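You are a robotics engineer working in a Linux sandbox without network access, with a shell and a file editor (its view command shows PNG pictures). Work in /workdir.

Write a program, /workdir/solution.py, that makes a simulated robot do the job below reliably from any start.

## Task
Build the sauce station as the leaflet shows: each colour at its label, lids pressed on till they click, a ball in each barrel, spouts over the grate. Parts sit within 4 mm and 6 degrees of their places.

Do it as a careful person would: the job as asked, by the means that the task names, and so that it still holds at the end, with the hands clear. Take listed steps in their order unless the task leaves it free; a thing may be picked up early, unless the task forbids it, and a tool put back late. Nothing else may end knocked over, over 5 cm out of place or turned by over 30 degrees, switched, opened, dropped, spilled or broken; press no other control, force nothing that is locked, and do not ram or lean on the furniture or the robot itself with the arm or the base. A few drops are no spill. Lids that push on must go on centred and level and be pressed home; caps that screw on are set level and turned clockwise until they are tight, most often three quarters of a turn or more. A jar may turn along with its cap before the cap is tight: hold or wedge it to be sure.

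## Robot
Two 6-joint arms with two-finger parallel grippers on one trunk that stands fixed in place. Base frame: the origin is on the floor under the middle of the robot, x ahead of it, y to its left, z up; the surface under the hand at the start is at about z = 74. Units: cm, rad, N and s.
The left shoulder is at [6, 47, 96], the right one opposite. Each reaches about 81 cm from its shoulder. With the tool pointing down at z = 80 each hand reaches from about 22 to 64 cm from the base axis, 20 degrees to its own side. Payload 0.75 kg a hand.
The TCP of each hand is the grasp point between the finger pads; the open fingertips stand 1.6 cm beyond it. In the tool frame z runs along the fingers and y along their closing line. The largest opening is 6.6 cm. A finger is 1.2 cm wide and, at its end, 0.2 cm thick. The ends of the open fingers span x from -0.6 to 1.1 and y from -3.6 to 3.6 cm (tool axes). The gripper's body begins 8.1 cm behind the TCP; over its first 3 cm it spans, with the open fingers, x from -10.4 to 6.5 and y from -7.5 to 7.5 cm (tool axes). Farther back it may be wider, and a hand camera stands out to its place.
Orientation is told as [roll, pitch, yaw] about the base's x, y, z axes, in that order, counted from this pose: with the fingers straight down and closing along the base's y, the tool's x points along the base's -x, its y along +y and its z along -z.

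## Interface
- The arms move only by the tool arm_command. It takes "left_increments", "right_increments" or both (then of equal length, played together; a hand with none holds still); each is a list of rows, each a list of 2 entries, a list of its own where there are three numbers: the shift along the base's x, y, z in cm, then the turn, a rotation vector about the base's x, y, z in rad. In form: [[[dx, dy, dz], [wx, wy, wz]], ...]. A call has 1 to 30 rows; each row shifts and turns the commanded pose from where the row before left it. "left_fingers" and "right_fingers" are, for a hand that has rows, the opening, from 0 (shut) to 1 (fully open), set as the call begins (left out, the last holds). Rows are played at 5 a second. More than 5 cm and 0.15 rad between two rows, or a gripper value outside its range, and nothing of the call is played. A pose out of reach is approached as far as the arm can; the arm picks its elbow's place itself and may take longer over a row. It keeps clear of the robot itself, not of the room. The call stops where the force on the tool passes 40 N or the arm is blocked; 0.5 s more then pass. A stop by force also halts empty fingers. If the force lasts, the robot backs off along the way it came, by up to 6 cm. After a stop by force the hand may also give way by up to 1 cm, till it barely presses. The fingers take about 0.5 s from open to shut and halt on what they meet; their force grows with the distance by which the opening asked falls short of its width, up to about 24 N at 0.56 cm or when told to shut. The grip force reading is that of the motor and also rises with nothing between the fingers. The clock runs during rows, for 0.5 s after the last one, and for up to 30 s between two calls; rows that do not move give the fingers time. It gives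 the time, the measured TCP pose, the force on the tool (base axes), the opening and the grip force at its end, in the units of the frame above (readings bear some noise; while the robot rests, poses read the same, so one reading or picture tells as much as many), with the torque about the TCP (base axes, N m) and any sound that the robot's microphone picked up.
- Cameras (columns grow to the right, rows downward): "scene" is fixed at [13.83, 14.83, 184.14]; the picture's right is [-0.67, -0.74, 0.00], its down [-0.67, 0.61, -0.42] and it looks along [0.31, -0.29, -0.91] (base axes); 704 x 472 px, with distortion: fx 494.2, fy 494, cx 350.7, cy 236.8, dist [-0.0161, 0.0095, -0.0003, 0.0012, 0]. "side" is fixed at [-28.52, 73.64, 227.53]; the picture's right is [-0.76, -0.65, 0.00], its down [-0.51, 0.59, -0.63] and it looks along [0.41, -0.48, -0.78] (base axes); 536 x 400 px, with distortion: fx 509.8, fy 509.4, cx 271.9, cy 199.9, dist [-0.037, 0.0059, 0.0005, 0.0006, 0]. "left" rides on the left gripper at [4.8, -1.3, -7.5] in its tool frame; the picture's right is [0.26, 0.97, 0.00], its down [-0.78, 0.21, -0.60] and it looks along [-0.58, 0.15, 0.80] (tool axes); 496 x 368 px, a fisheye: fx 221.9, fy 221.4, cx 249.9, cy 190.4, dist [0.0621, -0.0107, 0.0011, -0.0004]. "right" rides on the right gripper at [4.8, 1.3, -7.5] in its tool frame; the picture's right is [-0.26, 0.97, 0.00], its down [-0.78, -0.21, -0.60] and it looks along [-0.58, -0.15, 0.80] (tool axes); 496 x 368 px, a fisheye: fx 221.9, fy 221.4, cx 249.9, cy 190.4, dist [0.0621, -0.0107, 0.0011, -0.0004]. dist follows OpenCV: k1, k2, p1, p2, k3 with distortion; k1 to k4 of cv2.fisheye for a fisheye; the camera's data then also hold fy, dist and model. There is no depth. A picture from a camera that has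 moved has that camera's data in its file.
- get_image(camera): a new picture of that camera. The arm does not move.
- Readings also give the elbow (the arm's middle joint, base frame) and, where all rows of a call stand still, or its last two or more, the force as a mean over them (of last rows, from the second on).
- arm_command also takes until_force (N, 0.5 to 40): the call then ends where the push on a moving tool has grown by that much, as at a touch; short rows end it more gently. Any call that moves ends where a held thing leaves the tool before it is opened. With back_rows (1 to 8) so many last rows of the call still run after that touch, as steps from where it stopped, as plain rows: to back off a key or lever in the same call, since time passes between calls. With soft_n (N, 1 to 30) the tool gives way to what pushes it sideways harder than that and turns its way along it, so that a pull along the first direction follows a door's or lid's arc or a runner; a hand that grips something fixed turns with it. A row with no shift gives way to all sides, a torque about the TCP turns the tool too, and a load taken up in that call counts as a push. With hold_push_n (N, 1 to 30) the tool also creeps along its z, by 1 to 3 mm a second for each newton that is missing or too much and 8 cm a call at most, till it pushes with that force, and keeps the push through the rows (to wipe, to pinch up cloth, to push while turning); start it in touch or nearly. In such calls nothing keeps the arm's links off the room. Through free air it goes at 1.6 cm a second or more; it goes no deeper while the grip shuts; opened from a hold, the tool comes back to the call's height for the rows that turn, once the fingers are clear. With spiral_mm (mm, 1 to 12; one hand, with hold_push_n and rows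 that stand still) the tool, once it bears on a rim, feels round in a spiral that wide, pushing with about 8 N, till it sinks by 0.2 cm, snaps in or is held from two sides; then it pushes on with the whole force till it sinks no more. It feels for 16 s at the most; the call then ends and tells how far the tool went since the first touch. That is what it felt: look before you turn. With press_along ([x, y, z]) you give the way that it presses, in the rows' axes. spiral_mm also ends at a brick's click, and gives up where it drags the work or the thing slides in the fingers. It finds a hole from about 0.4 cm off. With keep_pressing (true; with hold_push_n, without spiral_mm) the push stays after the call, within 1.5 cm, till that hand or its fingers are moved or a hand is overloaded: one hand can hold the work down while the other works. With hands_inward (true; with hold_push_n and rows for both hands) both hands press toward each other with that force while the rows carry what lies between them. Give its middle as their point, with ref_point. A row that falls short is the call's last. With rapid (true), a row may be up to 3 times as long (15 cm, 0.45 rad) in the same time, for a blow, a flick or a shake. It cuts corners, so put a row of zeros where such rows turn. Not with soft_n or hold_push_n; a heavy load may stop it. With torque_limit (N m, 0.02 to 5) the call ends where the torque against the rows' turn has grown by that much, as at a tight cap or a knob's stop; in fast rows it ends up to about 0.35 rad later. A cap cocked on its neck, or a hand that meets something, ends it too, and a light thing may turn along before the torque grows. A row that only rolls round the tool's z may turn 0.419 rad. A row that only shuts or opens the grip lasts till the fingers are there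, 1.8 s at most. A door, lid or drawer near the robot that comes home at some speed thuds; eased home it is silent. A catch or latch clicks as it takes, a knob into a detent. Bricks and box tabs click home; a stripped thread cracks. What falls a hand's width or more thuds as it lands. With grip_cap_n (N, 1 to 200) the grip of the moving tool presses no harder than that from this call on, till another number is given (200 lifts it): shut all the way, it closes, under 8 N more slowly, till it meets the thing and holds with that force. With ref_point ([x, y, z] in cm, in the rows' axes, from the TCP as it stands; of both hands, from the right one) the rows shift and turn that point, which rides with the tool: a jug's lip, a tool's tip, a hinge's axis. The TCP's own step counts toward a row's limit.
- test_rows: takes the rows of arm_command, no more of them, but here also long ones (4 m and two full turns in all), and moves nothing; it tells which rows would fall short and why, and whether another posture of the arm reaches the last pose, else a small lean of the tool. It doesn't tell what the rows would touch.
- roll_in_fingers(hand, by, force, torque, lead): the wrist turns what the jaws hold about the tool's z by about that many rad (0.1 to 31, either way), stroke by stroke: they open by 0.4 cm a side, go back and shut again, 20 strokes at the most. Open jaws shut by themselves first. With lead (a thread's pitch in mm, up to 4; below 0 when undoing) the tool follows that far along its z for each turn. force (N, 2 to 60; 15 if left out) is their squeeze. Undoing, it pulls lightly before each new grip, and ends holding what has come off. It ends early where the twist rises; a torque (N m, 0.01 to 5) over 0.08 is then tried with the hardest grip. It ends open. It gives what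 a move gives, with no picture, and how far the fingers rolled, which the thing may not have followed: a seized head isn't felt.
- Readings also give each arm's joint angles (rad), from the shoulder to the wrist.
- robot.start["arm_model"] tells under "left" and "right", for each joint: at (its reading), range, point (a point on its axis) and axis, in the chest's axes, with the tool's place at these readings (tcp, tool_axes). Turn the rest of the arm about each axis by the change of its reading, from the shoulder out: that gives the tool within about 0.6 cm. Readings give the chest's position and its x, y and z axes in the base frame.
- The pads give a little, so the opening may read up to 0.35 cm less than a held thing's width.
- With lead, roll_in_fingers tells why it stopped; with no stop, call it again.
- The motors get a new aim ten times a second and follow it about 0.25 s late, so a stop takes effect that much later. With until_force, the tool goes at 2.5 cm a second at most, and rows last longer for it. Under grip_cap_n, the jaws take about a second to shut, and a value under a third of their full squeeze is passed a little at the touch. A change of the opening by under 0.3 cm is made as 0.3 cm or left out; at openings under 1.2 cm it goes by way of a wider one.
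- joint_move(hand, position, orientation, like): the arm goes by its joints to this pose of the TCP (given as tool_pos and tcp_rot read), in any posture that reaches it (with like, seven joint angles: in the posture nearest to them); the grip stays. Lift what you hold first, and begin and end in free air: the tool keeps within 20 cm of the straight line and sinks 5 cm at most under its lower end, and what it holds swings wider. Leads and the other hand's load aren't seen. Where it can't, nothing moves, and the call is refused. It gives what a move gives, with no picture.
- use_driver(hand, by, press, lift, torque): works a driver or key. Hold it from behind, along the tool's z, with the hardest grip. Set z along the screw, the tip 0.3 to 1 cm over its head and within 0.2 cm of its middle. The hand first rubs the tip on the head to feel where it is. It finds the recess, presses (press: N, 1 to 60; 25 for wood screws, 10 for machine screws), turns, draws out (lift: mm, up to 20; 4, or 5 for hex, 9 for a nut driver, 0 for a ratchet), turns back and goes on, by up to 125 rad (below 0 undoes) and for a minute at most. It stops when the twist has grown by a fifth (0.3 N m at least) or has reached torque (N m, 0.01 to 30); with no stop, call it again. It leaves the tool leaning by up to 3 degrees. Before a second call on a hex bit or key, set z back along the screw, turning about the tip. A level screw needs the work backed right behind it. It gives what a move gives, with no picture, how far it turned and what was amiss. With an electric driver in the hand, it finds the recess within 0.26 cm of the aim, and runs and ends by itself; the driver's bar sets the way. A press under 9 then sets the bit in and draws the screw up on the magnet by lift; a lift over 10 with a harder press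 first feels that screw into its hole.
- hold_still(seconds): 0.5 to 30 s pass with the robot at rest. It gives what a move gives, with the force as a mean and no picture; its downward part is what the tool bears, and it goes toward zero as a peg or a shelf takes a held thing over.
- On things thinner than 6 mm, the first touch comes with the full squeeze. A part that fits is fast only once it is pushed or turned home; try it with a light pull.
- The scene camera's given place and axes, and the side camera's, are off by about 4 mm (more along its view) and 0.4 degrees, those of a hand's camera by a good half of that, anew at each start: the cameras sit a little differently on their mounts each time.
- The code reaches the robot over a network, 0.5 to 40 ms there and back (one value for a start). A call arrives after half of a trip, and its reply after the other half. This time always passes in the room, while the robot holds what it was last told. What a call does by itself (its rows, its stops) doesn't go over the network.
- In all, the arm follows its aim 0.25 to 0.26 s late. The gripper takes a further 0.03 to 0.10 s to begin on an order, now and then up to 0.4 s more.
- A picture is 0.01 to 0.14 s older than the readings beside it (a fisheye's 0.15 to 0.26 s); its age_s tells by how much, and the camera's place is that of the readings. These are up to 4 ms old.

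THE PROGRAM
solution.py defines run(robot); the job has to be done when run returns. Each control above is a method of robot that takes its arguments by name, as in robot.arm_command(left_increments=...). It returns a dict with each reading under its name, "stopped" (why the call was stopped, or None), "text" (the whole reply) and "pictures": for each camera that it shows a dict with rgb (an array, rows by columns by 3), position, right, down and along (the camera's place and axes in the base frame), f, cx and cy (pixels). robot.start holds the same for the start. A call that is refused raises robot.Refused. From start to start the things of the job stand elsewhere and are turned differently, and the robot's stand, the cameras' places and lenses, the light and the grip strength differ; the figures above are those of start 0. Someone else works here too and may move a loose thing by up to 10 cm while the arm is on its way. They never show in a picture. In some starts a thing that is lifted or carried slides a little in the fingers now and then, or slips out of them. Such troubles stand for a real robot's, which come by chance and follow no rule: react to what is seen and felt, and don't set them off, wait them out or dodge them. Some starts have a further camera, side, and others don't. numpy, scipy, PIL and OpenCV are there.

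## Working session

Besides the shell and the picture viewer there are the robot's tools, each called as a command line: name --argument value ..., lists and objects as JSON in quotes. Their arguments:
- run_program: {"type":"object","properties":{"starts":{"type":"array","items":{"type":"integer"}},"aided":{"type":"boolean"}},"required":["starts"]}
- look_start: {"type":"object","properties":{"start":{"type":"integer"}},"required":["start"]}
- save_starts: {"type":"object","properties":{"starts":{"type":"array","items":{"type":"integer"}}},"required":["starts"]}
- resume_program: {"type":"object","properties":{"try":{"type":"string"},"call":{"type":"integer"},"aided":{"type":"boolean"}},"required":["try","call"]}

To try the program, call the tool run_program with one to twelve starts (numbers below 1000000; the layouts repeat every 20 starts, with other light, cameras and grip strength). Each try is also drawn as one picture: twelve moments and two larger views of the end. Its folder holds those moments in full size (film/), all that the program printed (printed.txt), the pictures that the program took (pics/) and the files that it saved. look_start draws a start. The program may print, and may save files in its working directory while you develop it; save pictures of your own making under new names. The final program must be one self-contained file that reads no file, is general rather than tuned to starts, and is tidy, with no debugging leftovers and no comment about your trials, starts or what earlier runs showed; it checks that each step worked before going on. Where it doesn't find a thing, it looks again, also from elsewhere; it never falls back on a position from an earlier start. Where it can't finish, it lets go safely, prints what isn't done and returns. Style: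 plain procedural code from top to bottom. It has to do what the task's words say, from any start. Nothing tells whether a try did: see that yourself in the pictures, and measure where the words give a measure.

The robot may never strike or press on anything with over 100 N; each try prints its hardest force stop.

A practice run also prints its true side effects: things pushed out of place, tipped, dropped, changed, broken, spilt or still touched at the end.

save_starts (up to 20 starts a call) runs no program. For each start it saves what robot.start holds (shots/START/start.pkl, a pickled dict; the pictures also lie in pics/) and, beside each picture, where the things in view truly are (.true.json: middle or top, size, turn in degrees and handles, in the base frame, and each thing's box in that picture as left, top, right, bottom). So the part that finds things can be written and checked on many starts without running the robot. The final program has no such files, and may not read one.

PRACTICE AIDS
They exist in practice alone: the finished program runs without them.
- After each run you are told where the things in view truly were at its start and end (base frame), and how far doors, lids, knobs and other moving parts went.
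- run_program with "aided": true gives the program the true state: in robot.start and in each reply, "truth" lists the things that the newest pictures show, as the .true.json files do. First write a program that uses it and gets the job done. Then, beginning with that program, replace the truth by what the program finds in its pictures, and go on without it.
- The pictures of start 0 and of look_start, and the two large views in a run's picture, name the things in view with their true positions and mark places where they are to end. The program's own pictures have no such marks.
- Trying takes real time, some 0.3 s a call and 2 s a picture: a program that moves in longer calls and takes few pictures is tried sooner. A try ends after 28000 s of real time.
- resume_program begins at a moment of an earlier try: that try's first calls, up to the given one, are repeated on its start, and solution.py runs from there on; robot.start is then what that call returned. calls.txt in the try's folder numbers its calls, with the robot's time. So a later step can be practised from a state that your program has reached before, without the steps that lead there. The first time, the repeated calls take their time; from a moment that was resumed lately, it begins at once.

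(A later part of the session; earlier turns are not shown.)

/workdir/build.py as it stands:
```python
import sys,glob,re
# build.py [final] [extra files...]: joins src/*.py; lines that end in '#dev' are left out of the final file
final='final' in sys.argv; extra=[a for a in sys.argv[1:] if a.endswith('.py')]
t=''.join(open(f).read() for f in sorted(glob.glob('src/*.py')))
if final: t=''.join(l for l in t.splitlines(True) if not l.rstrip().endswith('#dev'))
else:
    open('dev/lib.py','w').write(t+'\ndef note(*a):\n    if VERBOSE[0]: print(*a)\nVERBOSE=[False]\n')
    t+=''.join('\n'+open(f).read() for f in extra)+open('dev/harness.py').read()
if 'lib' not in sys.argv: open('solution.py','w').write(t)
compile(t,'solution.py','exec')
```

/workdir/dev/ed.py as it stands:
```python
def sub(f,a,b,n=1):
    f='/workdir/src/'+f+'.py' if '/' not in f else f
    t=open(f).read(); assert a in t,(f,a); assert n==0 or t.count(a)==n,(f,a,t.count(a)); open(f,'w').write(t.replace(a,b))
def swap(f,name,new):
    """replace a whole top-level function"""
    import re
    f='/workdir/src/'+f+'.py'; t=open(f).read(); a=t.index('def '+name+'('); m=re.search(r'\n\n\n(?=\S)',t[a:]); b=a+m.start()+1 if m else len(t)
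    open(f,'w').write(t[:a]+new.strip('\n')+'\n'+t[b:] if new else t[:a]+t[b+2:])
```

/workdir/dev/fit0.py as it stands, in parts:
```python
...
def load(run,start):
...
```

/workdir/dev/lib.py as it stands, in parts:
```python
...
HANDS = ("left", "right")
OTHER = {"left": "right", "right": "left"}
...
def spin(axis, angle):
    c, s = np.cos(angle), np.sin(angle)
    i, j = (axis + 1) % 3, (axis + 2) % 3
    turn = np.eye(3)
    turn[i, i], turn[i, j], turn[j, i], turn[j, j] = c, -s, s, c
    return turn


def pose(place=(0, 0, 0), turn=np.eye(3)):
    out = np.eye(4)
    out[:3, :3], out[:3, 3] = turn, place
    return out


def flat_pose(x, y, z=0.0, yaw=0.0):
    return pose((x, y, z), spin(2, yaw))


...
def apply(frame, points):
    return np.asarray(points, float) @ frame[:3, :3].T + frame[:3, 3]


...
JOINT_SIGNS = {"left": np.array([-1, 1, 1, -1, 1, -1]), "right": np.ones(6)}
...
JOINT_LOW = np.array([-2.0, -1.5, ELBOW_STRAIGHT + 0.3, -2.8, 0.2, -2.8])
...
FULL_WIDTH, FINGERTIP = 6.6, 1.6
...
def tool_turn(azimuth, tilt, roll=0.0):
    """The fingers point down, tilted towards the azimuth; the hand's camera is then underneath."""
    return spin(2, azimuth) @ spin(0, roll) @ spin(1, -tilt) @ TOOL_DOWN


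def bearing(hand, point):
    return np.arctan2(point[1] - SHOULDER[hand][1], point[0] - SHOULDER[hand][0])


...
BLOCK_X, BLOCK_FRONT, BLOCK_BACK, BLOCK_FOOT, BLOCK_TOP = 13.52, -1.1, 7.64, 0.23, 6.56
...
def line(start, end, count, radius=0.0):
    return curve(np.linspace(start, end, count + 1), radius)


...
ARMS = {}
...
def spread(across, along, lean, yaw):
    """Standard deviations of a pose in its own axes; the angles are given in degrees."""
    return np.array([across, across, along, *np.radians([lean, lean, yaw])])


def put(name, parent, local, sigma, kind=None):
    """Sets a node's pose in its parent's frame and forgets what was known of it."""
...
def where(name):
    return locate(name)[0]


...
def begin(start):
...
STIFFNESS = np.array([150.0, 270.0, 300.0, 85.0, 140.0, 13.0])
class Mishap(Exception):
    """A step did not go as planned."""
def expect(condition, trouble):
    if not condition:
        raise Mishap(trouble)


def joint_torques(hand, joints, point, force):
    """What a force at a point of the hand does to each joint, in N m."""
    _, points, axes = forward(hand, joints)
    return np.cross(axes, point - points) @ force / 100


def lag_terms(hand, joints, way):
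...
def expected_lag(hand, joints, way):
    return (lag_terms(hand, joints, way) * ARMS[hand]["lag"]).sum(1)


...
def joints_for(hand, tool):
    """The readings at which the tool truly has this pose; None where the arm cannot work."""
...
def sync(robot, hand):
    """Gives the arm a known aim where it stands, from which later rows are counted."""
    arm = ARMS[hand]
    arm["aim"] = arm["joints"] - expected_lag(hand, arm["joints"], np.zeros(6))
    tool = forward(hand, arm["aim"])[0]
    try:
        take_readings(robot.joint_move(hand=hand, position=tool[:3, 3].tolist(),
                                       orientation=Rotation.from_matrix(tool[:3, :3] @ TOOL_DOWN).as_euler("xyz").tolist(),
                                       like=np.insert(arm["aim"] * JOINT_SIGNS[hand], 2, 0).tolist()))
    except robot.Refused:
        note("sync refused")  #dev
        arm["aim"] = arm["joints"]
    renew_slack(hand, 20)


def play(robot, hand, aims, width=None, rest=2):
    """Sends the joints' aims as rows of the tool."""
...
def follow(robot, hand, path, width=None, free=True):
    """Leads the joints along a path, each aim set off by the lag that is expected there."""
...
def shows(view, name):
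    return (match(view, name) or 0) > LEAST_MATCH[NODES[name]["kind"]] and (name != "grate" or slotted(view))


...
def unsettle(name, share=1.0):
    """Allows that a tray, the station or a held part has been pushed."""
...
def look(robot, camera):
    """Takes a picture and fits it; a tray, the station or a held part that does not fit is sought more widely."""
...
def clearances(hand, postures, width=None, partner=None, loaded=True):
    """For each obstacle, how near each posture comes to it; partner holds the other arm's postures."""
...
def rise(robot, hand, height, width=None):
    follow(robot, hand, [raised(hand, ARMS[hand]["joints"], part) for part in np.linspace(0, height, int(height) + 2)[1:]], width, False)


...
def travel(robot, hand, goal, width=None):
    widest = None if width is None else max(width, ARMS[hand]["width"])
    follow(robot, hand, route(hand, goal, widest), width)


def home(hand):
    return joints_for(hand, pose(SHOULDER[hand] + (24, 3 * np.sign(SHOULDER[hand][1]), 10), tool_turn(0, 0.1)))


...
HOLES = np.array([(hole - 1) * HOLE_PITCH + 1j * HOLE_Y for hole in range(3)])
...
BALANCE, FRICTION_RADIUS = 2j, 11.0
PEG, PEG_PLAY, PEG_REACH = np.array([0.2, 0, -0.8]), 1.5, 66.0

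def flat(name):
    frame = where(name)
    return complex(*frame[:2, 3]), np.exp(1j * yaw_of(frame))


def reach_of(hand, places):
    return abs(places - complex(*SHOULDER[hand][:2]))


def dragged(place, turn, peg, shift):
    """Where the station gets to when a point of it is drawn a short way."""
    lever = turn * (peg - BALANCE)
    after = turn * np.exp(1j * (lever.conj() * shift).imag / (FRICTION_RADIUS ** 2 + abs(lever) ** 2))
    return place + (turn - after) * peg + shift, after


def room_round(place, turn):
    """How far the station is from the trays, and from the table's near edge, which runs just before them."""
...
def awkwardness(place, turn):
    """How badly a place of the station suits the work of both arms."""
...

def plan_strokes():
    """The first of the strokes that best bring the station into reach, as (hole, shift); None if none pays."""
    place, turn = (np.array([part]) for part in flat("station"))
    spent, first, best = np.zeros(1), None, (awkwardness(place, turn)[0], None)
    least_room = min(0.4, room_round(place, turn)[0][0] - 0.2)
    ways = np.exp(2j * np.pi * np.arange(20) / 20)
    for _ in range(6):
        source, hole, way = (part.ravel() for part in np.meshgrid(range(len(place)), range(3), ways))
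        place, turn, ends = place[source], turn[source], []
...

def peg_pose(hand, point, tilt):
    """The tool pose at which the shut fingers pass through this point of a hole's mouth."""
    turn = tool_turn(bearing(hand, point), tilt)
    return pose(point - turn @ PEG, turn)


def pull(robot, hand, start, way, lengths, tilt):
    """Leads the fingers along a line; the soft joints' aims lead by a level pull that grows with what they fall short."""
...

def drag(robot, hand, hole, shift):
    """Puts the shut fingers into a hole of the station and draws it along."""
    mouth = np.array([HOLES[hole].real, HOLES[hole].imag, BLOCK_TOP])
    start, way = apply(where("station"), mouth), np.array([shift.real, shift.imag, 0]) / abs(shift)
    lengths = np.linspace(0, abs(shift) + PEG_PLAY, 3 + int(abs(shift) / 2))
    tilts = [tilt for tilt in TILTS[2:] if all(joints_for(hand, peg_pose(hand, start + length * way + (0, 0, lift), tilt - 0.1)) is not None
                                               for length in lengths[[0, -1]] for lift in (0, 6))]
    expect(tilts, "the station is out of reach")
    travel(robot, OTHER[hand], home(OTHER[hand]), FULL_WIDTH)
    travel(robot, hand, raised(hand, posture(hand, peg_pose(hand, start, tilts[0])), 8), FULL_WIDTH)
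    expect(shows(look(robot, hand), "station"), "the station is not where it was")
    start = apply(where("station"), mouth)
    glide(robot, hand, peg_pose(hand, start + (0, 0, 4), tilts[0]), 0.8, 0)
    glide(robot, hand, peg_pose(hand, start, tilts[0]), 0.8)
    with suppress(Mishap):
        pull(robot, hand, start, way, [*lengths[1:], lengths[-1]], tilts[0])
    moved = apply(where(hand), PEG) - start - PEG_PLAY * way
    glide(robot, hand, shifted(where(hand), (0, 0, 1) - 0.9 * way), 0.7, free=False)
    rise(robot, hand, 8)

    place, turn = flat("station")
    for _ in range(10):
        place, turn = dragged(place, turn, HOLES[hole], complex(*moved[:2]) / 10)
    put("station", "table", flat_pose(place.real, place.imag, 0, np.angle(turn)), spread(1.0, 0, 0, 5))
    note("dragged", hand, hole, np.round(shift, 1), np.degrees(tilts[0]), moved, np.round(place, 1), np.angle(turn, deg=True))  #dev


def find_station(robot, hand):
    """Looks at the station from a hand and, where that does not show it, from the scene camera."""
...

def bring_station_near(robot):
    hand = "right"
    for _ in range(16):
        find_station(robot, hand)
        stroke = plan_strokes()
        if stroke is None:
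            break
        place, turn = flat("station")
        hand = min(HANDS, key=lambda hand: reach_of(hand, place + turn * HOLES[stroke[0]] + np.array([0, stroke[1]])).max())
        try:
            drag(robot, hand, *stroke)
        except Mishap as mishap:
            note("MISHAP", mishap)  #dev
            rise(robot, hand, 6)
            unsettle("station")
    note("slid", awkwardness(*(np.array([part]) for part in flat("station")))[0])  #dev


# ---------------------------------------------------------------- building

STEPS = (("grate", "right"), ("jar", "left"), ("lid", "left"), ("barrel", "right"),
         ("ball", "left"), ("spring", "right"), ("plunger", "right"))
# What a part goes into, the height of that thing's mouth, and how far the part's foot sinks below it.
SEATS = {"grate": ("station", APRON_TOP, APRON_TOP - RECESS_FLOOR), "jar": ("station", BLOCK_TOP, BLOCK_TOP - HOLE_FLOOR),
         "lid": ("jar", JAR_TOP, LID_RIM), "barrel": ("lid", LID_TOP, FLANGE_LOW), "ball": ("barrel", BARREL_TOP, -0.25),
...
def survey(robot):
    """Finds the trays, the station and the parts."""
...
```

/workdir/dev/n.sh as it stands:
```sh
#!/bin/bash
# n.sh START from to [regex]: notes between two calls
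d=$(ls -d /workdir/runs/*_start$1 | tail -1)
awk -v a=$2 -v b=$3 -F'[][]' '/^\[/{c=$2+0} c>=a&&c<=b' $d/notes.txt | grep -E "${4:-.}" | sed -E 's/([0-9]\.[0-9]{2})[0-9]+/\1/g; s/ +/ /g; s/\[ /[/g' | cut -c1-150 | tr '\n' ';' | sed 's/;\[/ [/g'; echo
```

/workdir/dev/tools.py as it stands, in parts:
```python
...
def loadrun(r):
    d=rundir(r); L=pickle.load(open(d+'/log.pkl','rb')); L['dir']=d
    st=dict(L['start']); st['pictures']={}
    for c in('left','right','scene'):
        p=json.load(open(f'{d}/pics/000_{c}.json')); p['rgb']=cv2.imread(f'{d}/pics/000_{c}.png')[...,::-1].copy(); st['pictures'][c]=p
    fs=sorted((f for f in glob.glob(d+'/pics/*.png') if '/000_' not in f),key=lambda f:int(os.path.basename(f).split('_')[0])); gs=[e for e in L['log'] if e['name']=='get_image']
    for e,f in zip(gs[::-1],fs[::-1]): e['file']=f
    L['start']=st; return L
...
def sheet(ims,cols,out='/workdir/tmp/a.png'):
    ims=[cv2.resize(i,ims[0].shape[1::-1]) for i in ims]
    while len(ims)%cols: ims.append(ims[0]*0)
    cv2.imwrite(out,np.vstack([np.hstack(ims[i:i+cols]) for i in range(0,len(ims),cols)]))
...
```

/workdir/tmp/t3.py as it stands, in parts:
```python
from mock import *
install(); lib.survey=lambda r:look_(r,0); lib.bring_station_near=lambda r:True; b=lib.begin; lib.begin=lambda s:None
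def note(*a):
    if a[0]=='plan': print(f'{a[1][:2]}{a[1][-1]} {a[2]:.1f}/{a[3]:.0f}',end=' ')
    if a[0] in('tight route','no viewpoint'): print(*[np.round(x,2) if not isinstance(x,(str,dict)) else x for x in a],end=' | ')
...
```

View /workdir/tmp/a.png

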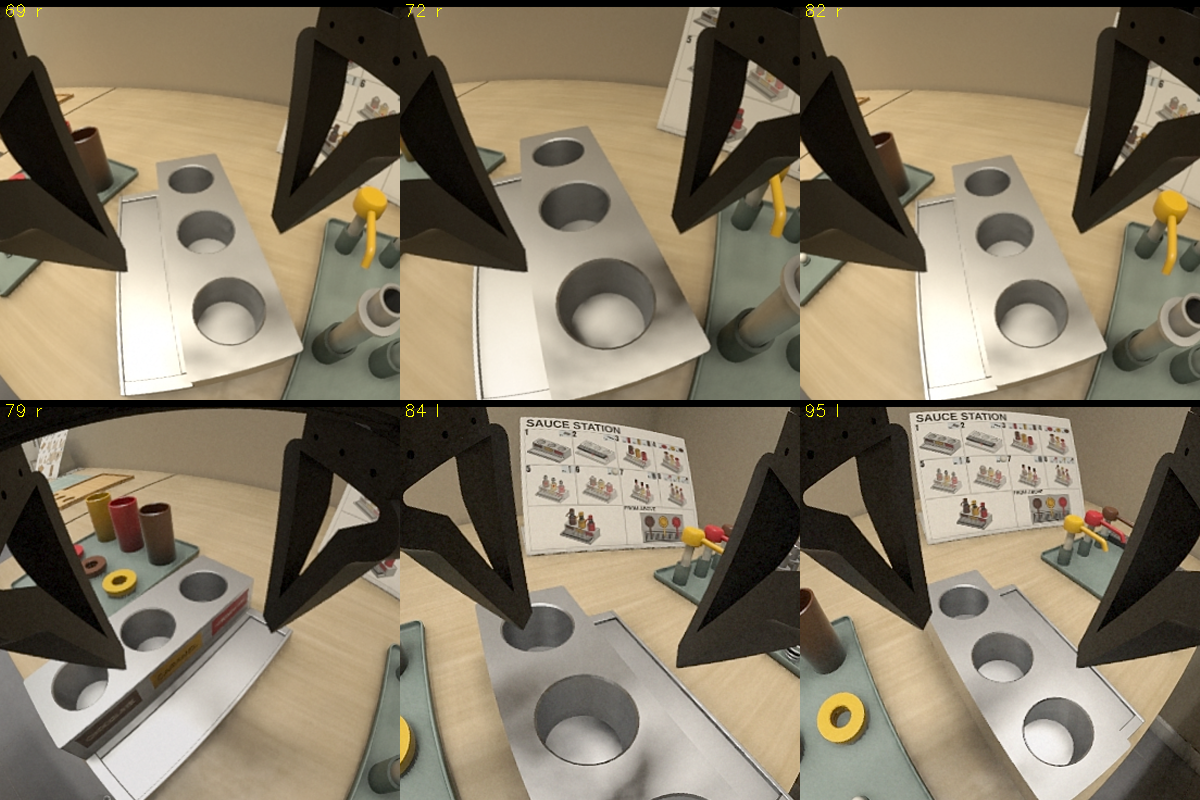

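```bash
cd /workdir && cat dev/ed.py && cat > tmp/e1.py <<'E'
import sys; sys.path.insert(0,'dev')
from ed import *
sub('h_slide','PEG, PEG_PLAY, PEG_REACH = np.array([0.2, 0, -0.8]), 1.5, 66.0','PEG, PEG_DEPTH, PEG_PLAY, PEG_REACH = np.array([0.3, 0, 0.3]), 1.2, 1.7, 66.0')
swap('h_slide','plan_strokes','''def plan_strokes(failed):
    """The first of the strokes that best bring the station into reach, as (hole, shift); None if none pays."""
    place, turn = (np.array([part]) for part in flat("station"))
    spent, first, best = np.zeros(1), None, (awkwardness(place, turn)[0], None)
    least_room = min(0.6, room_round(place, turn)[0][0] - 0.2)
    ways = np.exp(2j * np.pi * np.arange(20) / 20)
    for _ in range(6):
        source, hole, way = (part.ravel() for part in np.meshgrid(range(len(place)), range(3), ways))
        place, turn, spent, ends = place[source], turn[source], spent[source] + 0.7, []
        usable = {hand: reach_of(hand, place + turn * HOLES[hole]) < PEG_REACH for hand in HANDS}
        for length in range(1, 15):
            for spot, direction in failed:
                spent = spent + 0.7 * (abs(place + turn * HOLES[hole] - spot) < 5) * ((way / direction).real > 0.85)
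            place, turn = dragged(place, turn, HOLES[hole], way)
            room, edge = room_round(place, turn)
            for hand in HANDS:
                usable[hand] &= (reach_of(hand, place + turn * HOLES[hole]) < PEG_REACH) & (room > least_room) & (edge > -3.5)
            keep = usable["left"] | usable["right"]
            if length in (2, 3, 5, 7, 10, 14):
                stroke = np.c_[hole, length * way] if first is None else first[source]
                ends.append((place[keep], turn[keep], spent[keep] + 0.03 * length, stroke[keep]))
        place, turn, spent, first = (np.concatenate(part) for part in zip(*ends))
        if not len(place):
            break
        cost = spent + awkwardness(place, turn)
        order = np.argsort(cost)
        cells = np.c_[np.round(place[order] / 2), np.round(np.angle(turn[order]) / 0.12)]
        order = order[np.sort(np.unique(np.c_[cells.real, cells.imag], axis=0, return_index=True)[1])[:70]]
        if cost[order[0]] < best[0]:
            best = (cost[order[0]], (int(first[order[0], 0].real), first[order[0], 1]))
        place, turn, spent, first = place[order], turn[order], spent[order], first[order]
    return best[1]
''')
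swap('h_slide','peg_pose','''def peg_posture(hand, point, way, lean):
    """The posture with the shut fingers at a point; as far as the arm's reach allows, their tips lean ahead along the way."""
    azimuth = bearing(hand, point)
    outward, aside, _ = np.clip(2 * spin(2, -azimuth) @ way, -1, 1)
    for tilt in np.arange(lean * (0.75 if outward > 0 else 0.45) * outward, 0.9, 0.02):
        turn = tool_turn(azimuth, tilt, lean * aside)
        joints = joints_for(hand, pose(point - turn @ PEG, turn))
        if joints is not None and joints[2] > JOINT_LOW[2] + 0.15:
            return joints
    raise Mishap("the station is out of reach")
''')
swap('h_slide','pull','''def pull(robot, hand, start, way, lengths, lean):
    """Leads the fingers along a line; the soft joints' aims lead by a level pull that grows with what they fall short."""
    arm, force = ARMS[hand], 4 * way
    for length in lengths:
        wanted = peg_posture(hand, start + length * way, way, lean)
        aim = wanted + joint_torques(hand, wanted, start + length * way, force) / STIFFNESS
        play(robot, hand, np.linspace(arm["aim"], aim - expected_lag(hand, wanted, np.sign(wanted - arm["joints"])), 7)[1:], rest=1)
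        short = start + length * way - apply(where(hand), PEG)
        force = force + 3.5 * short * (1, 1, 0) * (length > PEG_PLAY)
        note("drag", length, short, force, arm["force"])  #dev
        if np.linalg.norm(force) > 24 or short[2] < -1.4:
            break
    play(robot, hand, np.linspace(arm["aim"], arm["joints"] - expected_lag(hand, arm["joints"], np.zeros(6)), 5)[1:])
''')
swap('h_slide','drag','''def drag(robot, hand, hole, shift):
    """Puts the shut fingers into a hole of the station and draws it along."""
    inside = np.array([HOLES[hole].real, HOLES[hole].imag, BLOCK_TOP - PEG_DEPTH])
    start, way = apply(where("station"), inside), np.array([shift.real, shift.imag, 0]) / abs(shift)
    lengths = np.linspace(0, abs(shift) + PEG_PLAY, 3 + int(abs(shift) / 2))
    travel(robot, OTHER[hand], home(OTHER[hand]), FULL_WIDTH)
    for lean in (0.48, 0.3, 0):
        gaps = clearances(hand, [peg_posture(hand, start + length * way, way, lean) for length in lengths], 0)
        room = min(gap.min() for name, gap in gaps.items() if name != "station")
        if room > 0.8:
            break
    expect(room > 0.2, "there is no room to slide the station")
    travel(robot, hand, peg_posture(hand, start + (0, 0, 9), way, lean), FULL_WIDTH)
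    expect(shows(look(robot, hand), "station"), "the station is not where it was")
    start = apply(where("station"), inside)
    for lifts, width in (((8, 7, 6, 5.5, 5), 0), ((4, 3, 2, 1.2, 0.5, 0), None)):
        follow(robot, hand, [peg_posture(hand, start + (0, 0, lift), way, lean) for lift in lifts], width)
    with suppress(Mishap):
        pull(robot, hand, start, way, [*lengths[1:], lengths[-1]], lean)
    end = apply(where(hand), PEG)
    place, turn = flat("station")
    for _ in range(10):
        place, turn = dragged(place, turn, HOLES[hole], complex(*(end - start - PEG_PLAY * way)[:2]) / 10)
    put("station", "table", flat_pose(place.real, place.imag, 0, np.angle(turn)), spread(1.0, 0, 0, 5))
    note("dragged", hand, hole, np.round(shift, 1), lean, end - start - PEG_PLAY * way, np.round(place, 1), np.angle(turn, deg=True))  #dev
    follow(robot, hand, [peg_posture(hand, end - back * way + (0, 0, lift), way, lean)
                         for back, lift in ((0.4, 0), (0.8, 0.3), (1.1, 1), (1.2, 2), (1.2, 3.5), (1.2, 5), (1.2, 6.5), (1.2, 8))], free=False)
''')
swap('h_slide','bring_station_near','''def bring_station_near(robot):
    """Slides the station stroke by stroke, and shuns the strokes that got it nowhere."""
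    failed = []
    find_station(robot, "right")
    for _ in range(30):
        stroke = plan_strokes(failed)
        if stroke is None:
            break
        (place, turn), (hole, shift) = flat("station"), stroke
        spot = place + turn * HOLES[hole]
        hand = min(HANDS, key=lambda hand: reach_of(hand, spot + np.array([0, shift])).max())
        try:
            drag(robot, hand, hole, shift)
        except Mishap as mishap:
            note("MISHAP", mishap)  #dev
            rise(robot, hand, 6)
            unsettle("station")
        find_station(robot, hand)
        place, turn = flat("station")
        if abs(place + turn * HOLES[hole] - spot) < min(0.5 * abs(shift), 2.5):
            note("failed stroke")  #dev
            failed.append((place + turn * HOLES[hole], shift / abs(shift)))
    note("slid", awkwardness(*(np.array([part]) for part in flat("station")))[0])  #dev
''')
E
./py tmp/e1.py && cat > dev/x_slide.py <<'E'
def run(robot):
    begin(robot.start)
    survey(robot)
    bring_station_near(robot)
    print(flat("station")[0], np.angle(flat("station")[1], deg=True), awkwardness(*(np.array([part]) for part in flat("station")))[0])
    for hand in HANDS:
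        travel(robot, hand, home(hand), FULL_WIDTH)
E
python build.py dev/x_slide.py; cat dev/mock.py | head -60; cat tmp/t3.py
```

```text
def sub(f,a,b,n=1):
    f='/workdir/src/'+f+'.py' if '/' not in f else f
    t=open(f).read(); assert a in t,(f,a); assert n==0 or t.count(a)==n,(f,a,t.count(a)); open(f,'w').write(t.replace(a,b))
def swap(f,name,new):
    """replace a whole top-level function"""
    import re
    f='/workdir/src/'+f+'.py'; t=open(f).read(); a=t.index('def '+name+'('); m=re.search(r'\n\n\n(?=\S)',t[a:]); b=a+m.start()+1 if m else len(t)
    open(f,'w').write(t[:a]+new.strip('\n')+'\n'+t[b:] if new else t[:a]+t[b+2:])
from tools import *
from scipy.spatial.transform import Rotation as Rot
# kinematic dry run: no pictures, exact motion; records the least clearance of each move
class Mock: pass
STAT={}
def follow_(robot,hand,path,width=None,free=True):
    if width is not None: ARMS[hand]['width']=width
    ARMS[hand]['joints']=path[-1]; ARMS[hand]['aim']=path[-1]; STAT['rows']=STAT.get('rows',0)+len(path); return True
def play_(robot,hand,aims,width=None,rest=2,**o):
    if width is not None: ARMS[hand]['width']=width
    if width==0:
        n=min((n for n in things() if is_loose(n)),key=lambda n:np.linalg.norm(apply(where(n),(0,0,GRIPS[NODES[n]['kind']][0]))-where(hand)[:3,3])); ARMS[hand]['width']=GRIPS[NODES[n]['kind']][2]
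    if len(aims): HEARD.append('snap')
def grip_(robot,hand,kind): ARMS[hand]['width']=GRIPS[kind][2]; return True
def look_(robot,camera,names=None):
    STAT['pics']=STAT.get('pics',0)+1
    for n in things(): NODES[n]['sure']=True
    return {'report':{}}
def install():
    lib.follow=follow_; lib.play=play_; lib.slotted=lambda v:True; lib.search=lambda *a:False; lib._Proxy=type('P',(),{'calls':0}); lib.look=look_; lib.match=lambda v,n:0.9; lib.review=lambda v:[]
def layout(s,station=None):
    st=pickle.load(open(f'/workdir/shots/{s}/start.pkl','rb')); begin(st); BUILT.clear(); STAT.clear()
    T=sum((json.load(open(f))['things'] for f in sorted(glob.glob(f'/workdir/shots/{s}/pics/000_*.true.json'))),[])
    T=list({(t['name'],tuple(t['centre'])):t for t in T}.values())
    g=lambda n:np.array(sorted([t['centre'] for t in T if n in t['name']],key=lambda c:-c[1]))
    t=[t for t in T if 'station' in t['name']][0]
    put('station','table',flat_pose(*(station[:2] if station else t['centre'][:2]),0,np.radians(station[2] if station else t['yaw'])),spread(.1,0,0,.3),'station')
    b=g('ball'); v=b[-1]-b[0]; put('jar tray','table',flat_pose(*b.mean(0)[:2],0,np.arctan2(v[1],v[0])),spread(.1,0,0,.3),'jar tray')
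    b=g('barrel'); v=b[1]-b[0]; put('pump tray','table',flat_pose(*b[1][:2],0,np.arctan2(v[1],v[0])),spread(.1,0,0,.3),'pump tray')
    lay_out_kit()
    for h in HANDS: ARMS[h]['joints']=home(h); ARMS[h]['aim']=home(h); ARMS[h]['width']=6.6
    for k in('jar','lid','plunger','label'):
        for i,c in enumerate(COLOURS.values()): HUES[f'{k} {i}']=[np.array(c)]
from mock import *
install(); lib.survey=lambda r:look_(r,0); lib.bring_station_near=lambda r:True; b=lib.begin; lib.begin=lambda s:None
def note(*a):
    if a[0]=='plan': print(f'{a[1][:2]}{a[1][-1]} {a[2]:.1f}/{a[3]:.0f}',end=' ')
    if a[0] in('tight route','no viewpoint'): print(*[np.round(x,2) if not isinstance(x,(str,dict)) else x for x in a],end=' | ')
lib.note=note
for a in sys.argv[1:]:
    a=eval(a); layout(*a); print(a)
    m=Mock(); m.start=None; t=time.time(); run(m); print(round(time.time()-t),STAT)
```

```bash
cd /workdir && dev/n.sh 83 596 999 "placed|MISHAP|lowered|grip [a-z]" | cut -c1-3500; ls runs/011_start83 runs/011_start83/film | tr '\n' ' '; python3 - <<'E'
import pickle
L=pickle.load(open('runs/011_start83/log.pkl','rb'))
e=[e for e in L['log'] if e['name']=='get_image'][-1]
for t in e['reply']['truth']: print(t['name'],t['centre'],t['yaw'],t['tilt'])
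E
```

```text
[604] grip spring 3.17 [638] lowered 1.79 [0.05 -0.1 0.1 ] 0.64 0.54 [643] placed spring 0 [0.55, 0.59] [-0. 0.01 0.13] 0.55 -119.44 [650] grip spring 3.2 [691] MISHAP spring 1 the spring cannot be lined up [714] lowered 1.79 [0.11 0.06 0.13] 0.05 0.54 [719] placed spring 1 [0.51, 0.61] [-0.01 0.03 0.11] 0.5 -118.95 [727] grip spring 3.2 [755] lowered 1.79 [0.23 0.28 0.23] 0.75 0.42 [760] placed spring 2 [0.45, 0.55] [0.03 -0.01 -0.01] 0.26 -60.15 [770] grip plunger 3.43 [801] lowered 1.2 [0.09 -0.09 0.05] 0.47 0.48 [803] lowered 4.97 [0.04 -0.15 0.08] 0.81 0.41 [808] placed plunger 1 [0.47, 0.69] [0.1 -0.03 0.1 ] 0.66 0.46 [817] grip plunger 3.43 [820] MISHAP plunger 0 stopped in row 8 (right hand): the held thing left the tool; the commanded pose is now the measured one [835] grip plunger 3.46 [860] lowered 1.2 [0.02 -0.04 0.02] 0.21 0.46 [862] lowered 4.97 [0.02 -0.07 0.17] 0.28 0.52 [867] placed plunger 0 [0.54, 0.67] [0.11 -0.02 0.14] 0.66 0.07 [876] grip plunger 3.46 [894] lowered 1.2 [-0.07 -0.05 -0.14] 0.28 0.33 [896] lowered 4.97 [-0.04 0.19 0.19] 0.84 0.3 [901] placed plunger 2 [0.44, 0.64] [0.01 -0.01 0.14] 0.23 0.47;
runs/011_start83: calls.txt film film.png log.pkl notes.txt pics printed.txt solution.py  runs/011_start83/film: 00_0s.png 01_48s.png 02_86s.png 03_153s.png 04_219s.png 05_338s.png 06_475s.png 07_687s.png 08_808s.png 09_1004s.png 10_1176s.png 11_1401s.png sauce station [45.4, -3.1, 77.3] -6.0 0
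brown sauce jar [37.1, 0.9, 80.2] -115.0 0
pump barrel [45.8, -0.1, 82.4] -86.0 0
valve ball [37.2, 0.9, 78.4] -126.0 10
pump spring [54.2, -0.9, 88.9] -122.0 0
brown plunger [36.8, -2.2, 88.4] -5.0 0
yellow sauce jar [45.7, -0.1, 80.2] -126.0 0
pump barrel [37.1, 0.8, 82.4] -54.0 0
valve ball [45.9, 0.0, 78.4] -157.0 7
pump spring [45.8, 0.0, 88.9] -117.0 0
yellow plunger [45.5, -3.0, 88.4] -6.0 0
red sauce jar [54.3, -0.9, 80.2] -175.0 0
pump barrel [54.2, -0.9, 82.4] -95.0 0
valve ball [54.1, -0.8, 78.4] -145.0 5
pump spring [37.0, 0.7, 88.9] -61.0 0
red plunger [53.8, -3.9, 88.4] -6.0 0
```

View /workdir/runs/011_start83/film.png

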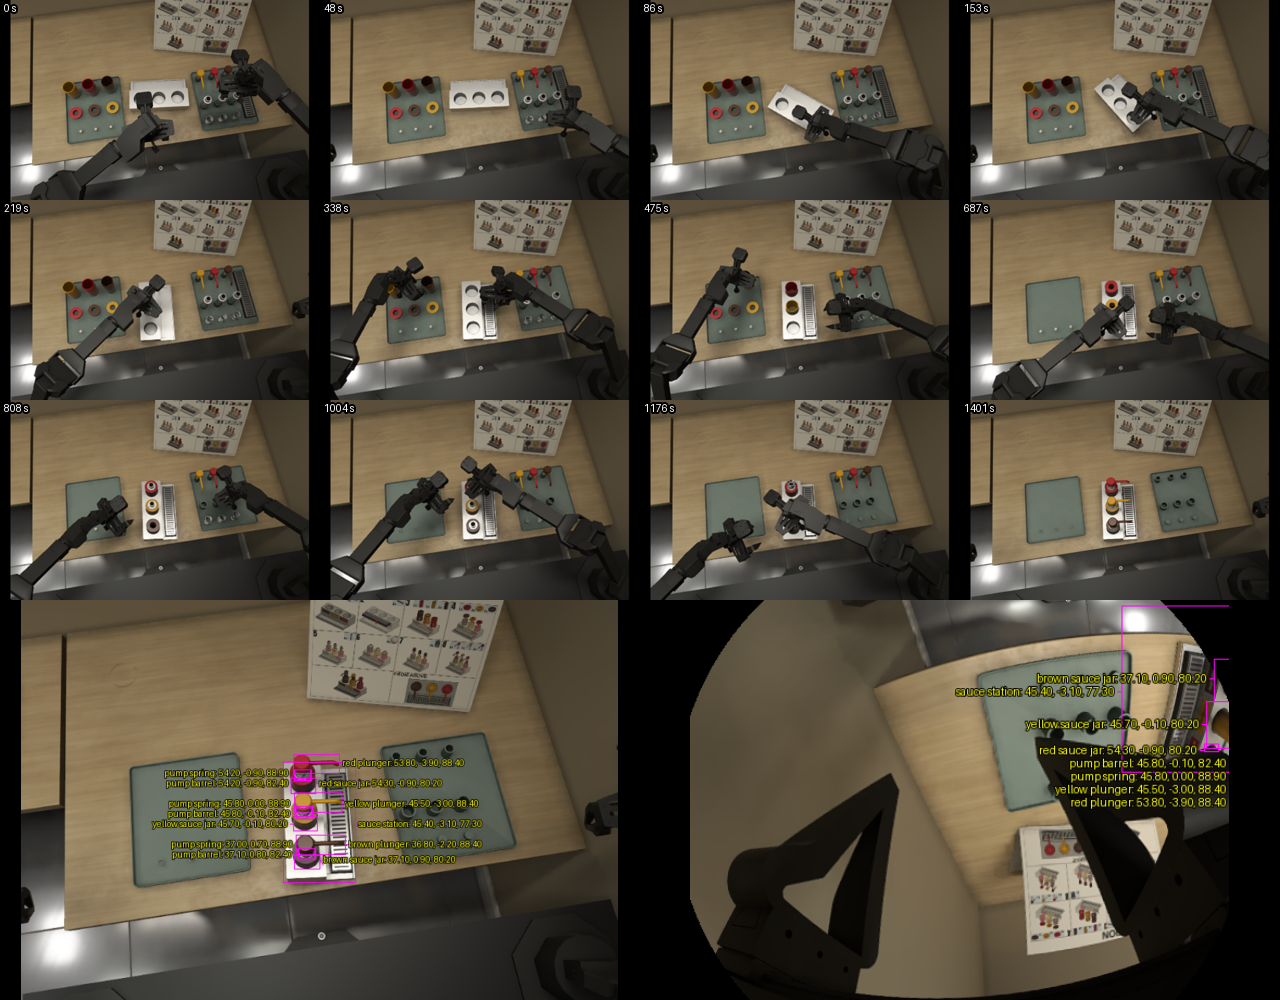

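```bash
cd /workdir && dev/n.sh 83 650 756 "align|astray|lifted" | sed 's/\[None/[N/g; s/None/N/g' | cut -c1-3800
```

```text
[652] lifted spring 1 0.5 3.2 [658] align [0.12 -0.02 1.4 ] [0.88 -0.43 -1.09] [0.55, 0.47] [0.62, 0.79] [663] align [-0.07 0.09 -0.07] [-0.26 0.1 -0.7 ] [0.47, 0.48] [0.65, 0.78] [668] align [-0.1 0.06 -0.03] [-0.21 -0.15 -0.88] [0.43, 0.48] [0.64, 0.78] [673] align [-0.01 -0.16 -0.25] [0.18 -0.09 -0.62] [0.52, 0.48] [0.66, 0.79] [678] align [0.24 0.16 0.36] [-0.18 0.25 -0.42] [0.44, 0.49] [0.63, 0.81] [683] align [0.12 -0.09 0.04] [0.03 0.07 -0.3 ] [0.4, 0.49] [0.63, 0.8] [688] align [0.14 0.17 0.26] [-0.18 0.14 -0.29] [0.47, 0.5] [0.65, 0.83] [697] align [-0.1 -0.08 1.56] [-0.09 -0.09 -0.12] [0.45, 0.52] [0.62, 0.82] [702] align [-0.26 -0.13 -0.05] [0.24 -0.53 -0.25] [0.47, 0.49] [0.61, 0.79] [707] align [0.25 0.23 0.33] [-0.37 0.61 -0.12] [0.5, 0.51] [0.62, 0.82] [712] align [-0.08 -0. 0.09] [-0.15 -0.24 -0.47] [0.49, 0.49] [0.64, 0.8] [729] lifted spring 2 0.49 3.2 [731] astray left {'spring 2': -0.05} 0.19 [735] align [0.24 -0.22 1.84] [1.56 -1.3 -0.77] [0.52, 0.52] [0.51, 0.71] [740] align [0.11 0.31 0.23] [-0.61 0.41 -0.13] [0.48, 0.49] [0.54, 0.75] [745] align [0.11 0.2 0.36] [-0.56 0.14 -0.41] [0.54, 0.48] [0.53, 0.75] [750] align [0.15 0.2 0.06] [-0.5 0.24 -0.4 ] [0.5, 0.49] [0.53, 0.74] [753] align [0.01 0.02 0.04] [-0.26 -0.07 -0.04] [0.47, 0.49] [0.56, 0.76];
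```

```bash
cd /workdir && cat > tmp/s1.py <<'E'
import sys; sys.path.insert(0,'dev')
from tools import *
L=loadrun(sys.argv[1]); a,b=int(sys.argv[2]),int(sys.argv[3]); h=sys.argv[4]
np.set_printoptions(precision=1,suppress=True)
prev=None
for e in L['log']:
    if e['name']!='arm_command' or h+'_increments' not in e['args']: continue
    q=np.array(e['reply'][h+'_joint angles'])[[0,1,3,4,5,6]]*JOINT_SIGNS[h]; aim=e['state'][h]['aim']; q0=e['state'][h]['joints']
    if a<=e['call']<=b:
        print(e['call'],len(e['args'][h+'_increments']),'daim',np.round(1e3*(aim-prev)).astype(int),'dq',np.round(1e3*(q-q0),1),'lag',np.round(1e3*(q-aim),1),'exp+',np.round(1e3*(lag_terms(h,q,np.ones(6))*e['state'][h]['lag']).sum(1))[:3],'exp-',np.round(1e3*(lag_terms(h,q,-np.ones(6))*e['state'][h]['lag']).sum(1))[:3])
    prev=aim
E
./py tmp/s1.py 83 655 688 right
```

```text
655 30 daim [  571   534 -1279  -535   429  1421] dq [  524.   534. -1351.  -496.   546.  1314.] lag [-43.6  29.2 -70.   34.9 121.  -99.8] exp+ [  3.  11. -14.] exp- [ 6. 51.  2.]
656 13 daim [0 0 0 0 0 0] dq [ 42.  30.  42. -36. -95. 101.] lag [ -1.6  59.2 -28.   -1.1  26.    1.2] exp+ [  3.  11. -14.] exp- [ 6. 52.  2.]
659 5 daim [  2  -7  75  -1 -79  14] dq [  2.  -7.  78.  -2. -77.  14.] lag [ -1.4  59.4 -25.   -2.   27.7   1.2] exp+ [ -1.  11. -25.] exp- [ 3. 52. -8.]
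660 3 daim [ 0 -7  2  0 -3  3] dq [  0. -10.  13.   0. -18.   0.] lag [ -1.8  56.2 -13.6  -1.9  12.5  -1.5] exp+ [ -1.  17. -25.] exp- [ 3. 57. -8.]
661 3 daim [  0  41 -20   0  11   0] dq [ 1.  0. -6.  2.  7.  2.] lag [-1.1 15.2  0.5 -0.1  8.   0.6] exp+ [ -1.  16. -21.] exp- [ 3. 57. -4.]
664 3 daim [ 0  1 -5 -5  6 13] dq [ 0.  1. -1. -2.  2.  9.] lag [-1.5 14.7  4.7  3.3  4.4 -3.4] exp+ [ -1.  16. -19.] exp- [ 3. 57. -3.]
665 3 daim [ 0  0 -2 -2  2  2] dq [ 0.  0. -2.  0.  2.  0.] lag [-1.8 14.2  4.4  5.6  4.5 -5.1] exp+ [ -1.  16. -18.] exp- [ 3. 56. -1.]
666 3 daim [ 0  0 -1  0  1  0] dq [ 0.  0. -2.  0.  3.  0.] lag [-2.1 14.4  3.5  5.5  6.3 -5. ] exp+ [ -1.  16. -17.] exp- [ 3. 56.  1.]
669 3 daim [ 1  0 -2 -7  1 15] dq [  0.   0.  -7. -11.  11.  15.] lag [-3.  14.2 -1.5  1.7 16.  -4.9] exp+ [ -1.  16. -16.] exp- [ 3. 56.  1.]
670 3 daim [  0   0  19   0 -10   2] dq [  0.   0.  18.  -1. -18.   2.] lag [-2.9 14.6 -2.4  1.   7.9 -4.4] exp+ [ -1.  16. -17.] exp- [ 3. 56.  1.]
671 3 daim [  0   0 -20   0   9   1] dq [ 0.  0. -6.  0.  5.  0.] lag [-2.8 15.  11.2  1.3  3.8 -5.1] exp+ [ -1.  16. -13.] exp- [ 3. 56.  4.]
674 3 daim [ 1  0 -3 -5  1 13] dq [  2.   2. -15.  -7.   9.  16.] lag [-2.1 17.  -1.1 -0.6 12.  -1.9] exp+ [ -1.  16. -12.] exp- [ 3. 56.  5.]
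675 3 daim [  0 -42  19   2  -9   0] dq [  0.  -5.  10.   0. -10.   0.] lag [ -2.6  53.6 -10.1  -2.6  10.8  -1.6] exp+ [ -2.  16. -13.] exp- [ 2. 57.  4.]
676 3 daim [  0  41 -17   0   8  -5] dq [  0.  10. -24.   3.  17.  -7.] lag [ -2.5  22.2 -17.4   0.2  20.1  -3.7] exp+ [ -2.  15. -12.] exp- [ 2. 56.  4.]
679 3 daim [  1 -41  19  -3  -7  10] dq [  0.  -5.  19.  -3. -10.   9.] lag [ -3.5  58.3 -17.3   0.4  17.1  -4.7] exp+ [ -2.  17. -15.] exp- [ 2. 58.  1.]
680 3 daim [ 0 -1  1  2 -1  0] dq [ 0.  0.  0. -2.  0.  1.] lag [ -3.4  58.8 -18.5  -3.2  17.7  -3.9] exp+ [ -2.  18. -16.] exp- [ 2. 58.  0.]
681 3 daim [0 0 0 0 0 0] dq [0. 0. 0. 0. 0. 0.] lag [ -3.4  58.9 -18.7  -3.2  17.9  -3.7] exp+ [ -2.  18. -16.] exp- [ 2. 58.  0.]
684 3 daim [ 1 42 -2 -6  0 10] dq [ 2. -2.  3. -4. -2. 13.] lag [ -2.6  15.2 -13.4  -0.8  15.7  -0.3] exp+ [ -2.  18. -16.] exp- [ 2. 58.  0.]
685 3 daim [  0   0 -16   2   7  -5] dq [  2.   7. -22.   2.  14.  -2.] lag [ -1.   22.5 -19.2  -0.7  23.2   3. ] exp+ [ -2.  18. -15.] exp- [ 2. 58.  1.]
686 3 daim [ -4 -42  20   0 -10  -1] dq [ 0.  0.  3.  0. -4.  0.] lag [  3.3  64.4 -36.5  -0.6  29.4   3.8] exp+ [ -2.  19. -19.] exp- [ 2. 59. -3.]
```

```bash
cd /workdir && cat > tmp/s2.py <<'E'
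import sys; sys.path.insert(0,'dev')
from tools import *
import matplotlib; matplotlib.use('Agg'); import matplotlib.pyplot as plt
fig,ax=plt.subplots(4,1,figsize=(14,9))
for k,(r,h) in enumerate((('83','right'),('83','left'),('81','right'),('89','left'))):
    L=loadrun(r); X=[]; syn=[]
    for e in L['log']:
        if e['name']=='joint_move' and e['args']['hand']==h: syn.append(e['call'])
        if e['name']!='arm_command' or h+'_increments' not in e['args']: continue
        rows=np.array(e['args'][h+'_increments'])
        if abs(rows[-1]).max()>0 or len(rows)<2 or abs(rows[-2]).max()>0: continue
        q=np.array(e['reply'][h+'_joint angles'])[[0,1,3,4,5,6]]*JOINT_SIGNS[h]; aim=e['state'][h]['aim']
        X.append(np.r_[e['call'],1e3*(q-aim),q[2]])
    X=np.array(X)
    for j,c in ((1,'k'),(3,'r'),(5,'b'),(4,'g')): ax[k].plot(X[:,0],X[:,j],c+'.-',lw=.5,ms=3)
    ax[k].plot(X[:,0],X[:,7]*15,'c-',lw=.5)
    for s in syn: ax[k].axvline(s,color='m',lw=.5)
    ax[k].set_ylim(-45,45); ax[k].set_title(r+h,fontsize=8)
plt.tight_layout(); plt.savefig('tmp/a.png',dpi=85)
E
./py tmp/s2.py
```

```text
Traceback (most recent call last):
  File "/workdir/tmp/s2.py", line 3, in <module>
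    import matplotlib; matplotlib.use('Agg'); import matplotlib.pyplot as plt
    ^^^^^^^^^^^^^^^^^
ModuleNotFoundError: No module named 'matplotlib'
```

View /workdir/tmp/a.png

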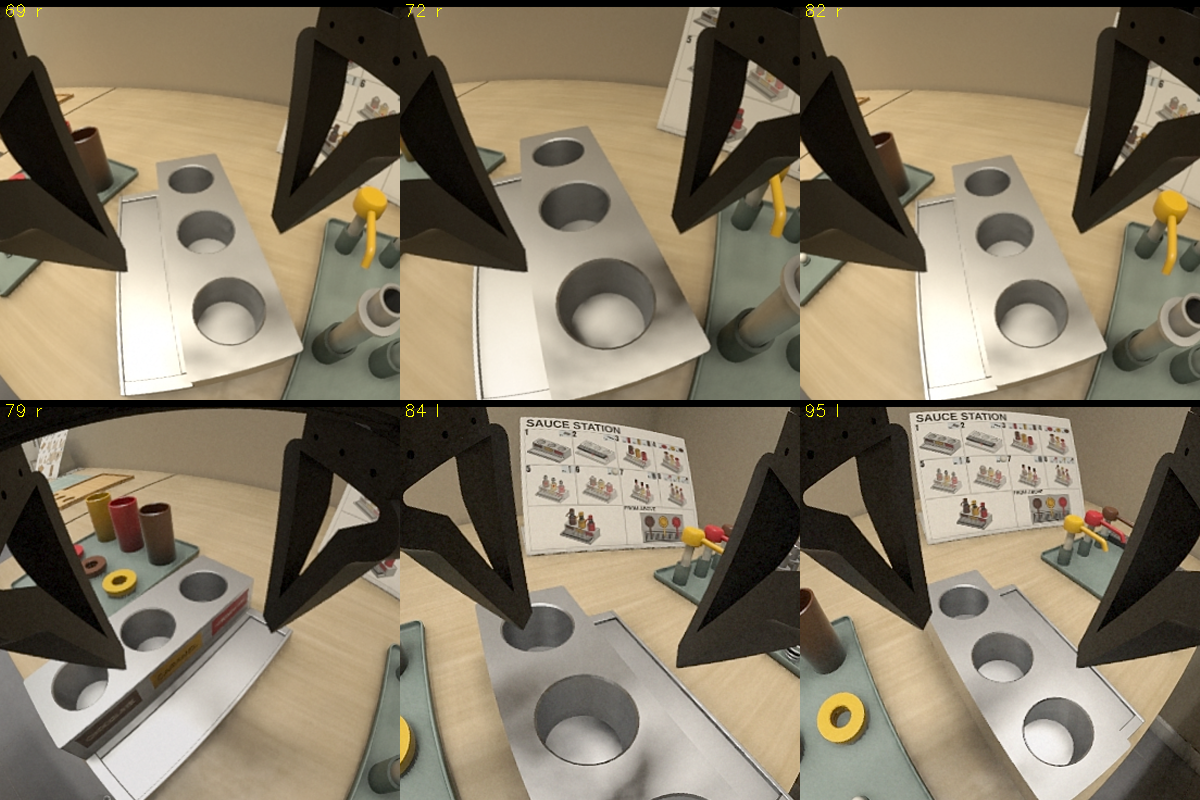

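```bash
cd /workdir && cat > tmp/s2.py <<'E'
import sys; sys.path.insert(0,'dev')
from tools import *
ims=[]
for k,a in enumerate(sys.argv[1:]):
    r,h=a.split(':'); L=loadrun(r); X=[]; syn=[]
    for e in L['log']:
        if e['name']=='joint_move' and e['args']['hand']==h: syn.append(e['call'])
        if e['name']!='arm_command' or h+'_increments' not in e['args']: continue
        rows=np.array(e['args'][h+'_increments'])
        if abs(rows[-1]).max()>0 or len(rows)<2 or abs(rows[-2]).max()>0: continue
        q=np.array(e['reply'][h+'_joint angles'])[[0,1,3,4,5,6]]*JOINT_SIGNS[h]; aim=e['state'][h]['aim']
        X.append(np.r_[e['call'],1e3*(q-aim),q[2]])
    X=np.array(X); im=np.full((200,1200,3),255,np.uint8); P=lambda y:np.c_[np.linspace(0,1199,len(X)),100-2.2*y].astype(np.int32)
    for y in(-20,0,20): cv2.line(im,(0,int(100-2.2*y)),(1200,int(100-2.2*y)),(200,200,200))
    for j,c in ((1,(0,0,0)),(3,(0,0,255)),(5,(255,0,0)),(4,(0,160,0))): cv2.polylines(im,[P(X[:,j])],False,c,1,cv2.LINE_AA)
    cv2.polylines(im,[P(X[:,7]*15)],False,(200,200,0),1)
    for s in syn: x=int(np.searchsorted(X[:,0],s)/len(X)*1200); cv2.line(im,(x,0),(x,200),(255,0,255))
    cv2.putText(im,a,(4,196),0,.5,(0,0,0)); ims.append(im)
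sheet(ims,1)
E
./py tmp/s2.py 83:right 83:left 81:right 89:left
```

```text
(no output)
```

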